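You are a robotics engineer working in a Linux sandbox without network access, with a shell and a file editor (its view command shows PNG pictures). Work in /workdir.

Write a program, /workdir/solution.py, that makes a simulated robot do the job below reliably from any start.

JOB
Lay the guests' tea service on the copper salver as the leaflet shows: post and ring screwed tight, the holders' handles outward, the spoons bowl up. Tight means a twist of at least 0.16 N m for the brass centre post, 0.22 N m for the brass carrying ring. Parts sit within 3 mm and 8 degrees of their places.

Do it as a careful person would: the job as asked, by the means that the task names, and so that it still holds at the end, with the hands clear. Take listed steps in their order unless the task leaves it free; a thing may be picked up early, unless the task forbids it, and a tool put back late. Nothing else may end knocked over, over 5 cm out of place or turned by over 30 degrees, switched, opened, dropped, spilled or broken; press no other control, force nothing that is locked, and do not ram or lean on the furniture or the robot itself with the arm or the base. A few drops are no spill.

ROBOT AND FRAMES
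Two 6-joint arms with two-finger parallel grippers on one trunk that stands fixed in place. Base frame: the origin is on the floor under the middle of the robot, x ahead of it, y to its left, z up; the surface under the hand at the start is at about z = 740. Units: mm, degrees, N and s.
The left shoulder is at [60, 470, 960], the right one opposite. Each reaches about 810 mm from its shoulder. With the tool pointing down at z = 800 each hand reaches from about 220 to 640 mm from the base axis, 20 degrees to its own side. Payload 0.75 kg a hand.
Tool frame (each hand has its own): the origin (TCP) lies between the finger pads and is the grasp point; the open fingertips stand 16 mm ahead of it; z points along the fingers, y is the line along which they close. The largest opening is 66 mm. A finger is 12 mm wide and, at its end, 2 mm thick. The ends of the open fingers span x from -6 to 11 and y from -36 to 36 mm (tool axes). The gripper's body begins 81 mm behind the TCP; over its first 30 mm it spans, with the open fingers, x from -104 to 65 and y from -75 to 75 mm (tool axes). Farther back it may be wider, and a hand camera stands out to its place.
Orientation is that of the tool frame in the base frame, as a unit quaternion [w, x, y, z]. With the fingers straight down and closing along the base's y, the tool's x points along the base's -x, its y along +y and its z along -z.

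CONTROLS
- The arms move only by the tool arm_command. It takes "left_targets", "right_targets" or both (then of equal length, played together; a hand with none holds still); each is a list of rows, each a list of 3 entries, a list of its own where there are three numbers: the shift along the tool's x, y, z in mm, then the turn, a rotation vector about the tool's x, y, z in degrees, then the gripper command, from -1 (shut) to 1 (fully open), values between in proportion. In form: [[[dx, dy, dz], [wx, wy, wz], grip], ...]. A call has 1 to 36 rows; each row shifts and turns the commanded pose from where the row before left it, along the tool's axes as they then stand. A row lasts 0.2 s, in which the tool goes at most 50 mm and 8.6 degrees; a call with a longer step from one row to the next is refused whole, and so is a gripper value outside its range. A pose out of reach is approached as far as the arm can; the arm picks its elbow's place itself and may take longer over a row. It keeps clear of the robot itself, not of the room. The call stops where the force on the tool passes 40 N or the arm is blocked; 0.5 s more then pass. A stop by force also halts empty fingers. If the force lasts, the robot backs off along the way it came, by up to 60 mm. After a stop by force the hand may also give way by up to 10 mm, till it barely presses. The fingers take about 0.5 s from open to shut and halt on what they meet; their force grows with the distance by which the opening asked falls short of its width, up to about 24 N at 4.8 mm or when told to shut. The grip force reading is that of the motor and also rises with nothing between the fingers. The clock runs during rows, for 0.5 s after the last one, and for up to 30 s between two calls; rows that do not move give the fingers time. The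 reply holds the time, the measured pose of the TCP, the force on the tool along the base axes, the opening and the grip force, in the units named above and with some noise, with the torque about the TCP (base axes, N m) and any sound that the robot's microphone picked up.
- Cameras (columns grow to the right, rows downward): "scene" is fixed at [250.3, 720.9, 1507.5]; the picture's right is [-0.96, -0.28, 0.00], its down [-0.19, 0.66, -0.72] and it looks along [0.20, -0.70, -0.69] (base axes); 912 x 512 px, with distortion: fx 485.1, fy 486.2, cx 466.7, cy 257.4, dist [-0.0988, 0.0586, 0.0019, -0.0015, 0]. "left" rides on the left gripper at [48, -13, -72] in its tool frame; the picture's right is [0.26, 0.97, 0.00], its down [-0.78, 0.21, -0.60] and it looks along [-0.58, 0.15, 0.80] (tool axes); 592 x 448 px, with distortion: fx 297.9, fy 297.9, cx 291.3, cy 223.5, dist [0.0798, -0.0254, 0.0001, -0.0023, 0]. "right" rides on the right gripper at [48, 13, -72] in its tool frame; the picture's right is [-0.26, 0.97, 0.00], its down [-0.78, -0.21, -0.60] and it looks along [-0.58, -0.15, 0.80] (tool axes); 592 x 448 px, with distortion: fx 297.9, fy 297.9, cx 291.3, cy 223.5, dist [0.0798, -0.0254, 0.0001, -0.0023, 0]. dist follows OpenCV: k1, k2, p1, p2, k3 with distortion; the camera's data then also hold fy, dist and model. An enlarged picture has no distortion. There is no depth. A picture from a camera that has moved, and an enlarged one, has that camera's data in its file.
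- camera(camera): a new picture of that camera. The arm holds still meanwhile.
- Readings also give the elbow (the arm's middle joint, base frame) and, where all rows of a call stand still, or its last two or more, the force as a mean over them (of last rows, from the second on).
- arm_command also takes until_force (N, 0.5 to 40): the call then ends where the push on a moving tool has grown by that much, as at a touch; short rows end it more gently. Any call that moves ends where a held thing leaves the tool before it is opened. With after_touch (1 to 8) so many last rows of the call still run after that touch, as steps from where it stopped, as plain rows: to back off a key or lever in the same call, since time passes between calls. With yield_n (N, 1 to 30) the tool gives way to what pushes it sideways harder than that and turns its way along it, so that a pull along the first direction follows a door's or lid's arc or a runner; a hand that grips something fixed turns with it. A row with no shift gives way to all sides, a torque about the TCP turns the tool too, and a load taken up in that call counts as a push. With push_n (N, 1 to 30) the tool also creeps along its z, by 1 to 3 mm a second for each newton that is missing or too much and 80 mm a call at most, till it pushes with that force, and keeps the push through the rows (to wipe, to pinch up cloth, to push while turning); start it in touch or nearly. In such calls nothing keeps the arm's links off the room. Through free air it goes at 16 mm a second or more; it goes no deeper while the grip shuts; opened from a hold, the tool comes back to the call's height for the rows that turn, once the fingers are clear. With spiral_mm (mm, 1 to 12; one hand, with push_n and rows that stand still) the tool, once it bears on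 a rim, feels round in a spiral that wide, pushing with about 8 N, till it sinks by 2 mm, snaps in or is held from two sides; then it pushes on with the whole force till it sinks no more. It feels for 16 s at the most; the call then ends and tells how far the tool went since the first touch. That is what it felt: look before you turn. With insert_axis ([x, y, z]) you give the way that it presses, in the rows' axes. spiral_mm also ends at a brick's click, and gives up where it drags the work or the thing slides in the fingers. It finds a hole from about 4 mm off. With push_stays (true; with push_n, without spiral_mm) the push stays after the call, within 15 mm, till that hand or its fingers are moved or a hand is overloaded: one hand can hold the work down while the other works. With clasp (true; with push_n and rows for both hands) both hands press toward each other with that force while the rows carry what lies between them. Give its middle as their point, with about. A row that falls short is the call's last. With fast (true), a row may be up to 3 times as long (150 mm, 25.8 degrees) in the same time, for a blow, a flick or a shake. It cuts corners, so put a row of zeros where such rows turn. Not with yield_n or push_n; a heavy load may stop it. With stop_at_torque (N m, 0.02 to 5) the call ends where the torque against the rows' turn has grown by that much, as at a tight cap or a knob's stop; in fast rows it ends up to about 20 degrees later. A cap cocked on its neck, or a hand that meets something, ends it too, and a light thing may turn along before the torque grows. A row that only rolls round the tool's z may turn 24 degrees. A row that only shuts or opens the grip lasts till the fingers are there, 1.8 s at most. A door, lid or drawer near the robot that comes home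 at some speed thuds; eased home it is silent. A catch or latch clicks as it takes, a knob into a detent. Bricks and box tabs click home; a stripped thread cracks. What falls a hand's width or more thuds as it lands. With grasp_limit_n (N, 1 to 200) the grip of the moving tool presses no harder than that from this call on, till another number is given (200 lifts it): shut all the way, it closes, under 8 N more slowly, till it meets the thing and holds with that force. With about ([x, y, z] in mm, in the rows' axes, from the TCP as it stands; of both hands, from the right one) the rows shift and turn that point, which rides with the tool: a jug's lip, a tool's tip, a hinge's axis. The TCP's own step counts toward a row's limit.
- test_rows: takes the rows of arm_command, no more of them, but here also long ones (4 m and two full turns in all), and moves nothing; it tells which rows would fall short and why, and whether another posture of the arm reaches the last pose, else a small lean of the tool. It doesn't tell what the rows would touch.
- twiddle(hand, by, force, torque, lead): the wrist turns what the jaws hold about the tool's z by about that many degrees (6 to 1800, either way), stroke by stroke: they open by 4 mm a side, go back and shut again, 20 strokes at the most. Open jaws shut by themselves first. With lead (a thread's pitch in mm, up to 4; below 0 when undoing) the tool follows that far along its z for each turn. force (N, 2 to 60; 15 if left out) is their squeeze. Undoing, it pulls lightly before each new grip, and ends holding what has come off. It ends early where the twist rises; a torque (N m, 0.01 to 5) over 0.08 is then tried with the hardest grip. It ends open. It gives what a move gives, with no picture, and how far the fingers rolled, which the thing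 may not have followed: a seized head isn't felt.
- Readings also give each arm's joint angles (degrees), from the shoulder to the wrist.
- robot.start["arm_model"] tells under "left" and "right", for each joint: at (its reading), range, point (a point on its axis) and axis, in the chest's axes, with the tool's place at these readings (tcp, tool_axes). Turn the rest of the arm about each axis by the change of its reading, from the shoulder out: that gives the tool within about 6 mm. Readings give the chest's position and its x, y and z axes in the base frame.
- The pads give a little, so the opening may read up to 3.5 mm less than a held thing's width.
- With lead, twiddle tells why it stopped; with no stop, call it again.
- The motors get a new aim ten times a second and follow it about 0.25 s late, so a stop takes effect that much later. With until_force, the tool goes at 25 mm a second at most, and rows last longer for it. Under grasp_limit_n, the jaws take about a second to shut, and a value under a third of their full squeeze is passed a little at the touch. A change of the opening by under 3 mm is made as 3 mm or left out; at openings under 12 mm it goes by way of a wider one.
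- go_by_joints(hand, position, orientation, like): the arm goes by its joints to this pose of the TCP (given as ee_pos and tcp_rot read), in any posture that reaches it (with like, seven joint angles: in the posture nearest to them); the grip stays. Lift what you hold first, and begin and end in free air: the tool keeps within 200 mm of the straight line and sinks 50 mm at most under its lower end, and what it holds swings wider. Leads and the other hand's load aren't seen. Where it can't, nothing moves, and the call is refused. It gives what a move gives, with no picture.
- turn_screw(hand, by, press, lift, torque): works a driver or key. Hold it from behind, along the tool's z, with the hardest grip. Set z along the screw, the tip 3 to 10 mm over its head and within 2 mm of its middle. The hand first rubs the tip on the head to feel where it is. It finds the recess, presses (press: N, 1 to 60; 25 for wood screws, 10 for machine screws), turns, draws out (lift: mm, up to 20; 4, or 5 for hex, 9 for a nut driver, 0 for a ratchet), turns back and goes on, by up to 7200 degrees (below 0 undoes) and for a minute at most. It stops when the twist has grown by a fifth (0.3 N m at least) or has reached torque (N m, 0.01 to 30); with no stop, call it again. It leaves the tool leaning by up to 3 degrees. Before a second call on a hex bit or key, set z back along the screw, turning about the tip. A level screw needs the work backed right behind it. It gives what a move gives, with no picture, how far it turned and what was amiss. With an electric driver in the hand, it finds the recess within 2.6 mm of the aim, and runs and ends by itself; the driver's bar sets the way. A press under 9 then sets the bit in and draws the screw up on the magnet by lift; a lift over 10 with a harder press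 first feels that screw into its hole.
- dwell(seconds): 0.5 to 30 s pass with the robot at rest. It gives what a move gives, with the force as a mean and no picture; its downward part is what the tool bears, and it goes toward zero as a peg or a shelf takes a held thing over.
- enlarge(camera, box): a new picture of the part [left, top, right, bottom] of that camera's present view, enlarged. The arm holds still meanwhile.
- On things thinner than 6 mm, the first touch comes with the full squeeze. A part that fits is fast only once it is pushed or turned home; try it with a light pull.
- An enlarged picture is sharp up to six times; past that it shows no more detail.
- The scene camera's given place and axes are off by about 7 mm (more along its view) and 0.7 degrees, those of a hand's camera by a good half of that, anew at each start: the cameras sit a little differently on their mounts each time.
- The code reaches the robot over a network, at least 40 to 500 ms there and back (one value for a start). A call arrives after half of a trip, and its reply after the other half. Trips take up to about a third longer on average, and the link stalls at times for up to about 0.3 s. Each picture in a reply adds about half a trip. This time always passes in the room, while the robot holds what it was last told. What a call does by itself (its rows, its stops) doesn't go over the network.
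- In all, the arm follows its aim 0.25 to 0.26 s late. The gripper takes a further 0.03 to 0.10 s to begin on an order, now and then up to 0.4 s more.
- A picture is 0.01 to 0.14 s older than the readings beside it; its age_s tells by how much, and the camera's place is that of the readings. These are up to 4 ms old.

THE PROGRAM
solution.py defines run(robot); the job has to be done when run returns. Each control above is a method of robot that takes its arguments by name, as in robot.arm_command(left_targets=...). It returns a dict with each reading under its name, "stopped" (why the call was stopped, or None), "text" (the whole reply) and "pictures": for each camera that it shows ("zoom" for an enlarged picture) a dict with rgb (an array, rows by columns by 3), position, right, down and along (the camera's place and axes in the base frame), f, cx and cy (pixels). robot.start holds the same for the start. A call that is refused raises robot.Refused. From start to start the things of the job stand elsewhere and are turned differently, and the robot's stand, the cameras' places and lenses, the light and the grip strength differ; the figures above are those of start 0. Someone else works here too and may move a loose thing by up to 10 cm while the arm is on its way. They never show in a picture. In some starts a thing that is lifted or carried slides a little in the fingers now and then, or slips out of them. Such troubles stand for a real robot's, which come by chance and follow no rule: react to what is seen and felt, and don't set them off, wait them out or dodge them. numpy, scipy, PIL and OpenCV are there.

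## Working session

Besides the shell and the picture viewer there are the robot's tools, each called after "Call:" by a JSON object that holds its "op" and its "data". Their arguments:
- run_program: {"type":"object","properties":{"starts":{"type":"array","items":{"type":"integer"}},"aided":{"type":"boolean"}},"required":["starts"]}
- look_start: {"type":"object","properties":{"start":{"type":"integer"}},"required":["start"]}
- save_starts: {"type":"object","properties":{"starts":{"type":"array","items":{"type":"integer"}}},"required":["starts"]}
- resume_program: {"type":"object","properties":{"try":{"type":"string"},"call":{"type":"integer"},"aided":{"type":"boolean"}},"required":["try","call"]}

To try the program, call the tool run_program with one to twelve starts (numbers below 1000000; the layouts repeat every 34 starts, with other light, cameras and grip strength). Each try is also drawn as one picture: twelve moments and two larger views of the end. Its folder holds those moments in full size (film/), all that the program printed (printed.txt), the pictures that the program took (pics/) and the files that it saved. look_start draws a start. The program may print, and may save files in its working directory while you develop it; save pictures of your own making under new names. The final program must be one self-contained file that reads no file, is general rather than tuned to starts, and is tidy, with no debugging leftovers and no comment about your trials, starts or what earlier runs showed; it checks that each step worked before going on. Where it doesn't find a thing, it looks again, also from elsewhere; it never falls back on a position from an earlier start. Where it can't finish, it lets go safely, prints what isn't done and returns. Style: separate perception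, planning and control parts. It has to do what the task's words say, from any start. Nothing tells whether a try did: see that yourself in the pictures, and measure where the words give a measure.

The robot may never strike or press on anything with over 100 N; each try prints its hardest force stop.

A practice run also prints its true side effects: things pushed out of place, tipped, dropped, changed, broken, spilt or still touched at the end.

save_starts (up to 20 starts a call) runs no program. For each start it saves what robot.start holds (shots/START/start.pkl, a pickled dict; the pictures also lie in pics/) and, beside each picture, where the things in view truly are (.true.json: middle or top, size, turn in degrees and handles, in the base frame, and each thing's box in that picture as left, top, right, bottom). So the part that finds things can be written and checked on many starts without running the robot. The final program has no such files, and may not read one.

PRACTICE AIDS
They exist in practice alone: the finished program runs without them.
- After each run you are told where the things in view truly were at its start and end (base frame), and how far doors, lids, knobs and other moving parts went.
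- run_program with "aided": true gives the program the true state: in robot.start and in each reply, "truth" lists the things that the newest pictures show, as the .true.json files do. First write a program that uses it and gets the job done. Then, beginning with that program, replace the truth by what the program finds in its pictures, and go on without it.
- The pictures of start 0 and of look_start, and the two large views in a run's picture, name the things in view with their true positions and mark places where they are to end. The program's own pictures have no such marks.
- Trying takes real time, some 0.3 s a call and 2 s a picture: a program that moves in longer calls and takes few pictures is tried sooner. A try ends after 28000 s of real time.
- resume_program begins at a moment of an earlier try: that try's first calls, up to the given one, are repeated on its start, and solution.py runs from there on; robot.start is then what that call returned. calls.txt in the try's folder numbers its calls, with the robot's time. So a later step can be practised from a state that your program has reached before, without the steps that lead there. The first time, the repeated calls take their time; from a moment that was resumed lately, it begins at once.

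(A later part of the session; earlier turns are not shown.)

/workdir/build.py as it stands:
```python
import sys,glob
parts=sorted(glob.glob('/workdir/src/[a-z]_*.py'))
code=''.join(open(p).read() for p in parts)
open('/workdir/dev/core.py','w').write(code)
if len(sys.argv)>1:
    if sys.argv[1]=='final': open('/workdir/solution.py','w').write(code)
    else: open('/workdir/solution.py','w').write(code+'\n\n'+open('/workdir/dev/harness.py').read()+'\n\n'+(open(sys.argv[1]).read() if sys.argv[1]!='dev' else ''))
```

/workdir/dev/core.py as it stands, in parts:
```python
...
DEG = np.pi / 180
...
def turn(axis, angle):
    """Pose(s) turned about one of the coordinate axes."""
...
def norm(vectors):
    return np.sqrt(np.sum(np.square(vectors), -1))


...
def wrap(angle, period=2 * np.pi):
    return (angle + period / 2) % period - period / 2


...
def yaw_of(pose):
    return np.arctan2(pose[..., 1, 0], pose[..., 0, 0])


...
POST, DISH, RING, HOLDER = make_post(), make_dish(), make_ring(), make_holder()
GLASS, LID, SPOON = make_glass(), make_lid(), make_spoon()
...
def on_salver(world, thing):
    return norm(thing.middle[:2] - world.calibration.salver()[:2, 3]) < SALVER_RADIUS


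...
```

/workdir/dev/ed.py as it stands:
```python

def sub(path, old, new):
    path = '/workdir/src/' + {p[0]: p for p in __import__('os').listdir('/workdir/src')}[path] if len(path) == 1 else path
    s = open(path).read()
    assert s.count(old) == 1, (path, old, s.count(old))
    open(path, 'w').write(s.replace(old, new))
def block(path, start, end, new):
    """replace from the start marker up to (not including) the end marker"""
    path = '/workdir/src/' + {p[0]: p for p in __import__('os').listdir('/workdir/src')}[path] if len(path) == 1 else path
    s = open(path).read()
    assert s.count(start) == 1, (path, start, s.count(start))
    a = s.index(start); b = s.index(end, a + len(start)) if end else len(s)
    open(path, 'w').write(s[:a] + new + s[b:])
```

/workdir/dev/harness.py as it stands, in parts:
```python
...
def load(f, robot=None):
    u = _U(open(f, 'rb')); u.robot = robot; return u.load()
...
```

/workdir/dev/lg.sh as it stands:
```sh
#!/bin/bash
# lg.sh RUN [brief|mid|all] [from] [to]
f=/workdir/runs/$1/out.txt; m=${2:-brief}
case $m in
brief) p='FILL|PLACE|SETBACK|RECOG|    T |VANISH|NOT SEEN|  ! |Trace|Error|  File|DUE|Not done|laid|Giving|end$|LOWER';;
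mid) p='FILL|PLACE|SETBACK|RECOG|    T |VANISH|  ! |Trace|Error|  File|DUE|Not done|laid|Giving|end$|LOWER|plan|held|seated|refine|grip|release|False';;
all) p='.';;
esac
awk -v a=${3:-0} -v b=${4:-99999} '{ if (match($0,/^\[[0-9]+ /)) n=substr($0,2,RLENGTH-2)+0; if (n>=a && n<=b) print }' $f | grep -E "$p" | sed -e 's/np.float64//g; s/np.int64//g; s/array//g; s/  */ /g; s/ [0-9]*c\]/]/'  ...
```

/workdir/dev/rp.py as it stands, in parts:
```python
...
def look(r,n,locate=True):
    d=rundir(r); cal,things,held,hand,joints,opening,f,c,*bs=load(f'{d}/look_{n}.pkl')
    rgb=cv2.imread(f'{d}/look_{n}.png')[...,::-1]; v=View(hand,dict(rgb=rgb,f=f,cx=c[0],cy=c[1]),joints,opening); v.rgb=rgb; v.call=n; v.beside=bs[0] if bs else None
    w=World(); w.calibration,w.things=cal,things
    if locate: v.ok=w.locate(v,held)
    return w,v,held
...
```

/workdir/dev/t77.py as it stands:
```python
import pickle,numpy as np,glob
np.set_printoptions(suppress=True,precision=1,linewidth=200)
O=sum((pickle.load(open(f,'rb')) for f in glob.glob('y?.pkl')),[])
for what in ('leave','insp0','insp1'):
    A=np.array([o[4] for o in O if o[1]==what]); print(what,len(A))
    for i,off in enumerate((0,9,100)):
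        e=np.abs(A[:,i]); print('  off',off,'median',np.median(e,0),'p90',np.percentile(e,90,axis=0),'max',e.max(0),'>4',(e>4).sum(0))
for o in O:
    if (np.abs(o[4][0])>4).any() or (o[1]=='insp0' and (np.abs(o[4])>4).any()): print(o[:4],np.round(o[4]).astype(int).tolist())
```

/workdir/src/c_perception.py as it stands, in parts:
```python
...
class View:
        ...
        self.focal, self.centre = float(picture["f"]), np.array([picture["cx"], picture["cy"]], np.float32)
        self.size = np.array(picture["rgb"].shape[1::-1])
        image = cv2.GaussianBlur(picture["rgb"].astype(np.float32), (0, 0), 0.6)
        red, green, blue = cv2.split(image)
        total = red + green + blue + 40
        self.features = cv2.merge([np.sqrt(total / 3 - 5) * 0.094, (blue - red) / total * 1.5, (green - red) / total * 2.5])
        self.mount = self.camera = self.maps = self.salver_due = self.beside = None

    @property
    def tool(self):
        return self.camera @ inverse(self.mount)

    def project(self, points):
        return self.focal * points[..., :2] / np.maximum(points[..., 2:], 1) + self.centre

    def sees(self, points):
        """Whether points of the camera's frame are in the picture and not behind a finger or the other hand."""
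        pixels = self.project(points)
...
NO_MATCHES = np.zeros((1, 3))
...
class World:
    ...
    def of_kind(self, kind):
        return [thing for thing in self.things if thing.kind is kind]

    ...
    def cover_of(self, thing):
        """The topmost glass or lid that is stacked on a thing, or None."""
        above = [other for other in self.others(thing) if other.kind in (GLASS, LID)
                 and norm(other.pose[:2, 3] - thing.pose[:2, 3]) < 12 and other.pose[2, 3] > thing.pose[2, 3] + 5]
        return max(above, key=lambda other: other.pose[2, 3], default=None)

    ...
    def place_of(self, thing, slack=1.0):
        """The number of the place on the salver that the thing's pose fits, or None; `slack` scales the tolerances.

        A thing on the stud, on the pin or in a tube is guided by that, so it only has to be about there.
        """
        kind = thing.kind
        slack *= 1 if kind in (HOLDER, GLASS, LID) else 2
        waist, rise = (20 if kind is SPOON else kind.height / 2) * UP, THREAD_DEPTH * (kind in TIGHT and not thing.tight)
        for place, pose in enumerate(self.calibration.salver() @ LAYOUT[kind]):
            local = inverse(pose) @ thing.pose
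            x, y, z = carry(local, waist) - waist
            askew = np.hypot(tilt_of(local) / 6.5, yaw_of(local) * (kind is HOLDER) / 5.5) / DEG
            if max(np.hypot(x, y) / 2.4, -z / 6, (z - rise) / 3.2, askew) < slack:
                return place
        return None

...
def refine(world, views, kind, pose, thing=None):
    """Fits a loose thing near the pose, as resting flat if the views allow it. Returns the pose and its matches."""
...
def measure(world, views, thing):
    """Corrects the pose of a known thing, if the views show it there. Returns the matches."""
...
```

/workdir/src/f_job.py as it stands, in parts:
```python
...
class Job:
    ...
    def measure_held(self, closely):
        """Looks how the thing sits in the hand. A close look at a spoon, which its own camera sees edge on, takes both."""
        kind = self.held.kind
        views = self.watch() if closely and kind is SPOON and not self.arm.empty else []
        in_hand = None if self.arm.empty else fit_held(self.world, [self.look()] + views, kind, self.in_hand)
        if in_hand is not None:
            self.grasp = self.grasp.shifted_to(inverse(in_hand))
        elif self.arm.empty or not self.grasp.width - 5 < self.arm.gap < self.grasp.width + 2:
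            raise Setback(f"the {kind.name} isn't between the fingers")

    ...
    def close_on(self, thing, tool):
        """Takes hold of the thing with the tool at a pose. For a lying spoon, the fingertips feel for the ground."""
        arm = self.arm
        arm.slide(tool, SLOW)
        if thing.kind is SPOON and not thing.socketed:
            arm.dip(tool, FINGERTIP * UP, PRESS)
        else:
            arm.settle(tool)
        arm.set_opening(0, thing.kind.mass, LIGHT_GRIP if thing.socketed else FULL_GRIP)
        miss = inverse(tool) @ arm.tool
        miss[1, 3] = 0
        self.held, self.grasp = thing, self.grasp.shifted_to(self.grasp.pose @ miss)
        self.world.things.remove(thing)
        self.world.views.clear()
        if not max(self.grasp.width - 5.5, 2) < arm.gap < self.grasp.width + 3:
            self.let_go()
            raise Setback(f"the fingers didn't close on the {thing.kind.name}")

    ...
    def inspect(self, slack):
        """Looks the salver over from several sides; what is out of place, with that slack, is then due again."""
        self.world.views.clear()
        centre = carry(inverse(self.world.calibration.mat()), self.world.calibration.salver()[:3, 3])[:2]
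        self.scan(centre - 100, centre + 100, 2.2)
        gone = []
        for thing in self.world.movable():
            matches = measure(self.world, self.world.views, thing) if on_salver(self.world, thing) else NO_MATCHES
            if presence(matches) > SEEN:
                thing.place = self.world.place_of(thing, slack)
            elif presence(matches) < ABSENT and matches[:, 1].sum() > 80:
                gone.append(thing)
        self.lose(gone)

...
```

```bash
cd /workdir; W=170 dev/lg.sh 036_start57 mid 1098 1125 | grep -vE "seated (post|dish|ring|holder|spoon)|PLACE (post|dish|ring|holder|spoon)"; echo; W=170 dev/lg.sh 036_start54 mid 960 1010| head -40; echo;  W=170 dev/lg.sh 036_start55 mid 1180 1260 | head -60
```

```text
[1098 2157s] seated glass [490.7 42.8 768.8] t0.2 y-95 moved [-0.2 -0.5 0.3] sup 0.68 pre 1.16 [55. 69. 72. 65. 7.]
[1098 2157s] PLACE glass 0 off [-0. 0.6 -0.2] tilt 0.2 yaw -96
[1098 2157s] seated glass [410.1 -34.2 769.5] t3.9 y23 moved [-1.3 4. 0.9] sup 0.7 pre 1.13 [82. 52. 83. 0. 0.]
[1098 2157s] PLACE glass None off [-2.3 -2.2 0.4] tilt 3.9 yaw 112
[1098 2157s] seated glass [330. 39.9 768.9] t0.4 y-74 moved [-1. 0.5 0.6] sup 0.65 pre 1.06 [44. 28. 36. 57. 0.]
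[1098 2157s] PLACE glass 2 off [ 0.6 -1. -0.1] tilt 0.4 yaw 105
[1098 2157s] seated glass [409.5 120.8 769.1] t0.2 y-24 moved [ 0.1 -0.7 0.4] sup 0.75 pre 1.15 [10. 0. 5. 74. 64.]
[1098 2157s] PLACE glass 1 off [ 0.3 -0.3 0.1] tilt 0.2 yaw -115
[1098 2157s] seated lid [490.7 42.8 848.2] t0.2 y-16 moved [-0.2 -1. 1.7] sup 0.76 pre 1.2 [106. 144. 112. 120. 0.]
[1098 2157s] PLACE lid 0 off [-0. 0.7 -1. ] tilt 0.2 yaw -17
[1098 2157s] seated lid [410.3 -39.6 848.5] t0.5 y-89 moved [-1.3 -0.5 1.3] sup 0.73 pre 1.16 [178. 148. 162. 0. 0.]
[1098 2157s] PLACE lid 3 off [ 0.3 -1.9 -0.7] tilt 0.5 yaw 0
[1098 2157s] seated lid [330.4 40.2 847.7] t0.1 y-58 moved [-0.6 0.1 -0.3] sup 0.74 pre 1.18 [139. 118. 116. 116. 0.]
[1098 2157s] PLACE lid 2 off [ 0.3 -1. -1.5] tilt 0.1 yaw 121
[1098 2157s] seated lid [410.1 120.3 848.7] t0.4 y-67 moved [ 0.6 0.6 -0.3] sup 0.73 pre 1.13 [ 0. 0. 40. 189. 50.]
[1098 2157s] PLACE lid 1 off [-0.4 -0.7 -0.5] tilt 0.4 yaw -158
[1098 2157s] FILL glass 3
[1098 2157s] plan ('glass', '[410.1 -34.2 769.5] t3.9 y23', 'right', (5.8), None)
[1099 2176s] grip ((6), 'w', (57.), ([409.63, -39.48, 856.28]), ([ 0.06, 0.55, -0.83]))
[1102 2183s] refine glass [411.5 -37.8 771.1] t3.0 y20 moved [ 1.4 -3.6 1.7] sup 0.79 pre 1.24 [131.]
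[1102 2183s] grip ((6), 'w', (57.), ([409.86, -41.5 , 858.02]), ([ 0.1 , 0.53, -0.84]))
[1105 2188s] refine glass [411.6 -37.8 771.2] t3.2 y18 moved [ 0.1 -0. 0. ] sup 0.76 pre 1.22 [141.]
[1107 2193s] grip 0 gap 55.5 33.0
[1110 2197s] held glass change [-0.3 0.6 -1.7 0.5 -4.1 -0.6] foot [38.3 -0.1 77.1] dfoot [-5.9 -0.5 1.3] [412.4 -34.1 803.8] t6.9 y170 sup 0.49 pre 0.77 [255.] gap 55.5
[1110 2197s] release (3, '[412. -39. 769.] t0.0 y173', ([ 0.04, 0.43, -0.9 ]))
[1112 2202s] held glass change [-0.1 -0.1 -0.1 -0.1 -0.2 0.1] foot [37.9 -0. 77.2] dfoot [-0.4 0.1 0. ] [410.3 -38.4 803.4] t0.5 y174 sup 0.47 pre 0.74 [254.] gap 55.5
[1112 2202s] release (3, '[412. -39. 769.] t0.0 y173', ([ 0.04, 0.43, -0.9 ]))
[1119 2215s] LOWER short 0.9
[1121 2218s] grip 66.0 gap 66.0 0.1
[1123 2221s] grip 66.0 gap 66.0 0.0
[1124 2221s] seated glass [413.6 -37.2 770.6] t2.8 y174 moved [-2.3 0.6 0.6] sup 0.8 pre 1.23 [109.]
[1124 2221s] PLACE glass 3 off [-0.3 0. 1.6] tilt 2.8 yaw -97
[1124 2221s] FILL inspect

[960 1711s] held spoon change [ 3.6 0.3 -2.2 2. 2.5 7.4] foot [47.4 0.6 91.5] dfoot [ 7.9 2.4 -4.1] [314.7 131.3 814.3] t2.3 y22 sup 0.66 pre 1.03 [112. 55.] gap 3.8
[960 1711s] release (1, '[322. 133.7 756. ] t0.0 y30', ([ 0.31, 0.31, -0.9 ]))
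[963 1718s] held spoon change [-0.1 -0.2 -0.2 0.7 -0.6 1.5] foot [46.4 0.5 91.8] dfoot [-1. -0.1 0.3] [323.7 134.3 811.1] t0.8 y28 sup 0.6 pre 0.98 [113. 55.] gap 3.8
[963 1718s] release (1, '[322. 133.7 756. ] t0.0 y30', ([ 0.3 , 0.31, -0.9 ]))
[971 1733s] LOWER short 0.6
[973 1733s] held spoon change [-0.1 0.1 0.2 -0.6 1.3 -0. ] foot [48.5 1.5 90.9] dfoot [ 2.1 1. -1. ] [320.6 132.7 756.5] t1.3 y31 sup 0.63 pre 0.92 [78. 30.] gap 3.8
[973 1733s] LOWER beside False [-0.77 -0.45]
[975 1737s] grip 31.8 gap 31.9 0.1
[977 1740s] grip 40 gap 39.8 0.1
[979 1740s] seated spoon [322.7 132.3 756. ] t4.6 y43 moved [ 1.5 -0.2 -1.5] sup 0.74 pre 1.02 [73. 51.]
[979 1740s] PLACE spoon 1 off [ 0.7 -3.5 -0.1] tilt 4.6 yaw 178
[979 1740s] FILL spoon 3
[979 1740s] plan ('spoon', '[ 528. -193.2 751.6] t3.9 y91', 'right', (1.5), None)
[979 1740s] grip ((52), 'w', (4.8), ([ 521.64, -197.53, 846. ]), ([ 0.06, 0.34, -0.94]))
[984 1762s] locate right False mat [381.59 67.21 0.26 6.94 -0.94 -0.56] trim [ 0. 0. 0. -0. -0. 0.] tool [ 519. -210. 884.]
[984 1762s] seated spoon [ 526. -193.7 752. ] t3.9 y-83 moved [-2. -0.5 0.4] sup 0.42 pre 0.51 [76.]
[984 1762s] SETBACK the spoon isn't where it was
[991 1778s] seated spoon [321.5 0.3 756. ] t0.0 y0 moved [0. 0. 0.] sup 0.0 pre 0.0 [0. 0. 0.]
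[991 1778s] seated spoon [454.4 -0.5 756. ] t0.0 y0 moved [0. 0. 0.] sup 0.0 pre 0.0 [0. 0. 0.]
[991 1778s] seated spoon [526.8 -67.6 752. ] t5.2 y-14 moved [ 0.2 -0.5 0. ] sup 0.15 pre 0.07 [19. 41. 47.]
[991 1778s] seated spoon [ 526.7 -108.8 752. ] t4.3 y93 moved [0. 0.3 0. ] sup 0.14 pre 0.06 [77. 61. 62.]
[991 1778s] seated spoon [ 528.4 -193.8 752.1] t5.8 y86 moved [ 1.4 -0.7 0.1] sup 0.55 pre 0.84 [72. 75. 59.]
[991 1778s] PLACE spoon None off [ -86.9 -185.7 -4.1] tilt 5.8 yaw 41
[991 1778s] RECOGNISE [ 61.22 -340.74] [ 221.22 -180.74] 0.88 True 3 views; missing [] 
 T spoon [ 523. -194. 804.] t6 None
[991 1778s] FILL spoon 3
[991 1778s] plan ('spoon', '[ 528.4 -193.8 752.1] t5.8 y86', 'right', (1.6), None)
[991 1778s] grip ((52), 'w', (4.8), ([ 518.55, -198.55, 846.23]), ([ 0.12, 0.34, -0.93]))
[995 1790s] seated spoon [ 526.5 -192.4 752. ] t1.9 y-108 moved [-1.9 1.4 -0.1] sup 0.66 pre 0.82 [95.]
[995 1790s] grip ((16), 'w', (4.8), ([ 527.25, -200.3 , 846.44]), ([ 0.01, 0.37, -0.93]))
[998 1795s] seated spoon [ 527.9 -193.2 752.2] t5.5 y90 moved [ 1.4 -0.8 0.2] sup 0.76 pre 1.08 [105.]
[1001 1802s] grip 0 gap 4.7 5.5
[1007 1810s] grip 0 gap 4.5 5.0
[1008 1810s] held spoon change [ 9.8 -1. 3.5 61.2 -5.5 -168.7] foot [-27.8 4.6 91.6] dfoot [-0.1 4.4 -0.2] [ 525.3 -192.4 804.1] t3.1 y87 sup 0.69 pre 0.67 [36.] gap 4.5
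[1008 1810s] release (3, '[454.3 -0.6 756. ] t0.0 y90', ([-0.06, 0.34, -0.94]))

[1181 2196s] grip 0 gap 4.5 6.5
[1187 2205s] grip 0 gap 4.5 6.7
[1188 2205s] held spoon NOT SEEN sup 0.74 pre 0.56 [16.] gap 4.5
[1188 2205s] release (3, '[538.1 25.6 756. ] t0.0 y91', ([-0.02, 0.82, -0.57]))
[1191 2212s] plan watch [-227.73 57.05 173.08] [1. 0.03 0. ]
[1194 2219s] held spoon change [-1.5 -0.2 1.6 0.7 -0.5 0.2] foot [-75.8 -1.5 64.5] dfoot [-2.1 -1.3 0.9] [537.4 24.6 810.1] t0.6 y92 sup 0.69 pre 0.9 [14. 47.] gap 4.5
[1194 2219s] release (3, '[538. 25.6 756. ] t0.0 y91', ([-0.01, 0.83, -0.56]))
[1200 2230s] LOWER short 0.8
[1202 2230s] held spoon change [ 0.8 0.3 -0.6 0.8 -1.9 0.4] foot [-77.1 -2.6 61.3] dfoot [-1.3 -1.2 -3.2] [537.6 22.1 755.6] t2.6 y90 sup 0.73 pre 0.85 [16. 32.] gap 4.5
[1202 2230s] LOWER beside False [ 0.71 -2.01]
[1204 2236s] grip 31.8 gap 31.5 0.0
[1206 2239s] grip 40 gap 40.2 0.1
[1208 2239s] seated spoon [536.7 25.9 755.7] t4.7 y90 moved [-1.2 3.2 0.2] sup 0.73 pre 1.06 [67. 43.]
[1208 2239s] PLACE spoon 3 off [ 2.6 -1.8 -0.5] tilt 4.7 yaw 44
[1208 2239s] FILL spoon 2
[1208 2239s] plan ('spoon', '[ 639.4 -190.3 751.6] t3.3 y90', 'right', (1.5), None)
[1208 2239s] grip ((53), 'w', (4.8), ([ 632.61, -195.52, 845.52]), ([ 0.16, 0.41, -0.9 ]))
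[1213 2254s] seated spoon [ 639.6 -190.6 752. ] t1.4 y-82 moved [0.4 0. 0.4] sup 0.54 pre 0.48 [64.]
[1213 2254s] SETBACK the spoon isn't where it was
[1220 2265s] seated spoon [404.6 22.6 756. ] t0.8 y-0 moved [-0.2 -0.1 -0. ] sup 0.52 pre 0.31 [0. 0. 8.]
[1220 2265s] seated spoon [639.8 -65.2 752. ] t4.9 y166 moved [ 0.2 -0.3 0. ] sup 0.15 pre -0.0 [28. 0. 47.]
[1220 2265s] seated spoon [ 640.1 -107.4 752. ] t5.0 y-38 moved [ 0.5 -0.5 0. ] sup 0.19 pre 0.11 [55. 8. 38.]
[1220 2265s] seated spoon [ 639. -149.2 752.2] t4.0 y148 moved [-0.5 -0.3 0.2] sup 0.22 pre 0.13 [78. 73. 62.]
[1220 2265s] seated spoon [ 640.3 -191.2 752. ] t5.2 y87 moved [ 0.7 -0.2 0. ] sup 0.8 pre 1.09 [78. 65. 52.]
[1220 2265s] PLACE spoon None off [ -87.1 -220.3 -4.2] tilt 5.2 yaw 41
[1220 2265s] RECOGNISE [ 60.72 -340.74] [ 220.72 -180.74] 0.88 True 3 views; missing [] 
 T spoon [ 635. -191. 804.] t5 None
[1220 2265s] FILL spoon 2
[1220 2265s] plan ('spoon', '[ 640.3 -191.2 752. ] t5.2 y87', 'right', (1.5), None)
[1220 2265s] grip ((52), 'w', (4.8), ([ 630.25, -195.08, 846.13]), ([ 0.19, 0.32, -0.93]))
[1222 2272s] seated spoon [ 639.5 -191. 752. ] t3.9 y92 moved [-0.7 0.2 0. ] sup 0.59 pre 0.61 [49.]
[1222 2272s] grip ((55), 'w', (4.8), ([ 637.84, -190.35, 845.37]), ([ 0.13, 0.5 , -0.86]))
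[1225 2277s] seated spoon [ 640.2 -191.4 752.1] t5.1 y88 moved [ 0.8 -0.3 0. ] sup 0.84 pre 1.2 [93.]
[1228 2284s] grip 0 gap 4.5 7.5
[1230 2289s] SETBACK the spoon doesn't come up
[1231 2289s] held spoon change [ 0.5 -0.9 0.2 -6.6 -0. -1.6] foot [-45.6 9.5 77.7] dfoot [ 0.7 9.4 -0.4] [ 638.3 -194.4 753.6] t6.1 y75 sup 0.7 pre 0.7 [15.] gap 4.9
[1231 2289s] release (None, '[404.5 22.8 756. ] t0.0 y16', ([ 0.52, 0.27, -0.81]))
[1235 2306s] plan watch [ 66.74 236.35 210.15] [ 0.31 -0.94 -0.11]
[1238 2311s] held spoon change [ 0.9 0.1 2.1 0.9 -1.2 -1.1] foot [-46.1 9.2 79. ] dfoot [-0.5 -0.2 1.3] [405. 23.6 807.1] t0.8 y18 sup 0.72 pre 0.91 [16. 56.] gap 4.5
[1238 2311s] release (None, '[404.5 23.4 756. ] t0.0 y16', ([ 0.54, 0.26, -0.8 ]))
[1251 2337s] LOWER short 0.4
[1253 2337s] held spoon change [-0.8 -0.1 0.3 0.2 0.9 2.2] foot [-46. 7.1 80. ] dfoot [ 0.1 -2.1 1. ] [402.6 29.1 754.5] t2.0 y15 sup 0.64 pre 0.7 [15. 35.] gap 4.5
[1253 2337s] LOWER beside False [-1.72 4.36]
[1255 2347s] grip 31.8 gap 31.5 0.0
[1257 2350s] grip 40 gap 39.5 0.0
[1259 2350s] seated spoon [403.6 23.6 755.9] t1.2 y19 moved [ 0.8 -4.9 1.7] sup 0.53 pre 0.68 [82. 43.]
[1259 2350s] PLACE spoon 2 off [-1.5 0.2 -0.1] tilt 1.2 yaw 63
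[1259 2350s] FILL inspect
```

```bash
cd /workdir/dev; cat > _e.py <<'EOF'
from ed import *
sub('c', "max(np.hypot(x, y) / 2.4, -z / 6,", "max(np.hypot(x, y) / 2.2, -z / 6,")
sub('c', "slack *= 1 if kind in (HOLDER, GLASS, LID) else 2\n", "slack *= 1 if kind in (HOLDER, GLASS, LID) else 2.2\n")
sub('f', '''        """Looks the salver over from several sides; what is out of place, with that slack, is then due again."""''',
'''        """Looks the salver over from several sides; what is out of place, with that slack, is then due again.

        A glass hardly shows under its lid, which tells where it is.
        """''')
sub('f', '''            matches = measure(self.world, self.world.views, thing) if on_salver(self.world, thing) else NO_MATCHES
''', '''            if not on_salver(self.world, thing) or thing.kind is GLASS and self.world.cover_of(thing):
                continue
            matches = measure(self.world, self.world.views, thing)
''')
sub('d', '''    @property
    def runout(self):''', '''    def suits(self, gap):
        """Whether the fingers may stand at that gap in this grasp; their pads give, and so does a wide thing."""
        return 0.94 * self.width - 4.7 < gap < self.width + 3

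    @property
    def runout(self):''')
sub('f', "elif self.arm.empty or not self.grasp.width - 5 < self.arm.gap < self.grasp.width + 2:", "elif self.arm.empty or not self.grasp.suits(self.arm.gap):")
sub('f', "if not max(self.grasp.width - 5.5, 2) < arm.gap < self.grasp.width + 3:", "if arm.gap < 2 or not self.grasp.suits(arm.gap):")
EOF
python3 _e.py; cd ..; python3 build.py; cd dev
sed -e 's/^def variants.*/def variants(w,vs,t,pose):\n    return [fit_seated(w,vs,HOLDER,pose,t)[0]]\ndef _old(w,vs,t,pose):/' t76.py > t79.py
cat > t80.py <<'EOF'
# loose holders: close views (known, with right and wrong prior) 
from rp import *
D=pickle.load(open('h0.pkl','rb'))+pickle.load(open('h1.pkl','rb'))
E=[]
for d in D:
    if d['seated'] or d['dist']>230: continue
    w,v,held=look(d['r'],d['n']); t=min(w.of_kind(HOLDER),key=lambda t:norm(t.pose[:3,3]-d['pose'][:3,3])); row=[]
    for off,th in ((0,t),(10,t),(-120,t)):
        pose=t.pose@turn(Z,wrap(d['true']+off*DEG-yaw_of(t.pose)))
        p,m=refine(w,[v],HOLDER,pose,th); row.append(wrap(yaw_of(p)-d['true'])/DEG)
    E.append(row)
    if max(np.abs(row[:2]))>4: print(d['r'],d['n'],round(d['dist']),np.round(row))
E=np.abs(E); print(len(E),np.median(E,0),np.percentile(E,90,axis=0),(E>4).sum(0))
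EOF
(OMP_NUM_THREADS=1 python3 t80.py > _0.txt 2>&1;  OMP_NUM_THREADS=1 python3 t79.py 0 > _2.txt 2>&1 ) & OMP_NUM_THREADS=1 timeout 500 python3 t79.py 1 > _1.txt 2>&1; wait; cat _0.txt; python3 t77.py
```

```text
034_start46 414 196 [  -0.   11. -121.]
034_start46 417 210 [   4.    1. -120.]
034_start46 417 162 [  -0.   10. -119.]
034_start46 443 185 [  -0.   10. -115.]
034_start46 446 162 [  -0.   10. -122.]
036_start55 419 170 [   0.   10. -120.]
036_start55 422 153 [   0.   10. -120.]
036_start55 499 174 [   0.   10. -120.]
036_start55 502 150 [  -3.   10. -112.]
034_start48 466 176 [-1.  4.  5.]
034_start48 466 176 [  -0.   10. -111.]
034_start48 469 155 [  -0.   10. -119.]
034_start48 490 170 [  -4.   10. -120.]
034_start48 493 164 [   5.    5. -125.]
034_start48 493 149 [   0.   10. -120.]
034_start48 573 206 [0. 7. 2.]
034_start50 427 194 [4. 4. 4.]
034_start50 430 175 [   0.    5. -120.]
034_start50 454 194 [  -0.   10. -124.]
034_start50 457 176 [  -0.   10. -130.]
036_start52 400 171 [  -0.   10. -120.]
036_start52 403 146 [  -0.   10. -120.]
036_start52 509 174 [   0.   10. -115.]
036_start52 512 152 [   0.   10. -123.]
119 [0.35 0.66 0.61] [  2.56   9.99 120.1 ] [ 4 22 31]
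leave 44
  off 0 median [0.6] p90 [1.8] max [4.] >4 [1]
  off 9 median [0.8] p90 [2.9] max [9.] >4 [4]
  off 100 median [0.9] p90 [53.1] max [126.1] >4 [6]
insp0 44
  off 0 median [0.5] p90 [1.4] max [2.6] >4 [0]
  off 9 median [0.6] p90 [1.5] max [2.8] >4 [0]
  off 100 median [0.5] p90 [1.2] max [1.6] >4 [0]
insp1 40
  off 0 median [0.5] p90 [1.4] max [2.2] >4 [0]
  off 9 median [0.6] p90 [1.6] max [2.8] >4 [0]
  off 100 median [0.6] p90 [1.5] max [12.2] >4 [1]
('036_start52', 'leave', 505, 0) [[-4], [-2], [113]]
```

```bash
cd /workdir/dev; cat t63.py; (OMP_NUM_THREADS=1 timeout 550 python3 t63.py 036_start52 036_start54 034_start47 > _0.txt 2>&1 &); OMP_NUM_THREADS=1 timeout 550 python3 t63.py 036_start55 036_start56 036_start57 > _1.txt 2>&1; sleep 15; cut -c1-220 _0.txt | grep -v "^ *[0-9]" | head -40;  cut -c1-220 _1.txt | grep -v "^ *[0-9]" | head -40
```

```text
# sequential replay of the first scan: t63.py RUN... ; prints detections and a consistency measure
from rp import *
import re
def replay(r,verbose=False):
    txt=open(rundir(r)+'/out.txt').read()
    rec=[(int(m[1]),) for m in re.finditer(r"\[(\d+) [^\]]*\] RECOGNISE",txt)]
    first=int(re.search(r'\[(\d+) [^\]]*\] (FILL|plan pull \()',txt)[1])
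    w=World(); mounted=set(); sups=[]; t0=time.time(); fails=0; jumps=[]
    for n in looks(r):
        if n>first: break
        _,v,_=look(r,n,False)
        if v.hand not in mounted:
            if w.calibration.fit_mount(v): mounted.add(v.hand)
            else: continue
        ok=w.locate(v); fails+=not ok; w.views.append(v); jumps.append(norm(w.calibration.state[35:37]))
        b=inverse(v.camera); s=[]
        for sh,p in ((SALVER,w.calibration.salver()),(MAT,w.calibration.mat())):
            e=v.visible_edges(sh,b@p,[(SALVER,b@w.calibration.salver())]*(sh is MAT),7)
            if len(e)>3:
                d,c,_=v.misfit(e,b@p,1); s.append((e[:,6]@(c*(abs(d)<1)),e[:,6].sum()))
        s=np.sum(s,0) if s else (0,0); sups.append(s[0]/(s[1]+4))
        if verbose: print(n,v.hand,ok,w.calibration.state[32:]/[1,1,DEG,1,1,DEG],round(sups[-1],2))
        if n==rec[0][0]: break
    t1=time.time()
    recognise(w,*SEARCH_AREA,0.85,False)
    print(r,'views',len(sups),'fails',fails,'sup',np.mean(sups).round(3),'min',np.min(sups).round(2),'jump',max(jumps).round(1),'missing',[(k.name,k.count-len(w.of_kind(k))) for k in w.missing()],f't {t1-t0:.0f}+{time.time()-t1:.0f}',flush=True)
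    if verbose:
        for t in w.things: print('  ',t.kind.name,t.middle.round(),round(tilt_of(t.pose)/DEG))
if __name__=='__main__':
    for r in sys.argv[1:]: replay(r,len(sys.argv)==2)
```

```bash
cd /workdir; cat dev/_0.txt | cut -c1-220 | head -40; echo ----; cat dev/_1.txt | cut -c1-220 | head -40; ls runs | tail -8; wc -l src/*.py; ps aux | grep python | head
```

```text
036_start52 views 17 fails 0 sup 0.817 min 0.71 jump 1.0 missing [] t 5+20
036_start54 views 18 fails 0 sup 0.771 min 0.6 jump 0.9 missing [] t 6+19
034_start47 views 16 fails 0 sup 0.684 min 0.53 jump 1.2 missing [] t 9+19
----
036_start55 views 19 fails 0 sup 0.708 min 0.57 jump 1.3 missing [] t 8+21
036_start56 views 18 fails 0 sup 0.784 min 0.63 jump 0.5 missing [] t 5+21
036_start57 views 19 fails 0 sup 0.804 min 0.69 jump 1.7 missing [] t 6+14
034_start51
035_start51
036_start52
036_start53
036_start54
036_start55
036_start56
036_start57
   197 src/a_geometry.py
   345 src/b_models.py
   746 src/c_perception.py
   530 src/d_planning.py
   217 src/e_control.py
   549 src/f_job.py
  2584 total
agent    13515  0.0  0.0   4320  2648 ?        S    22:37   0:00 grep python
```

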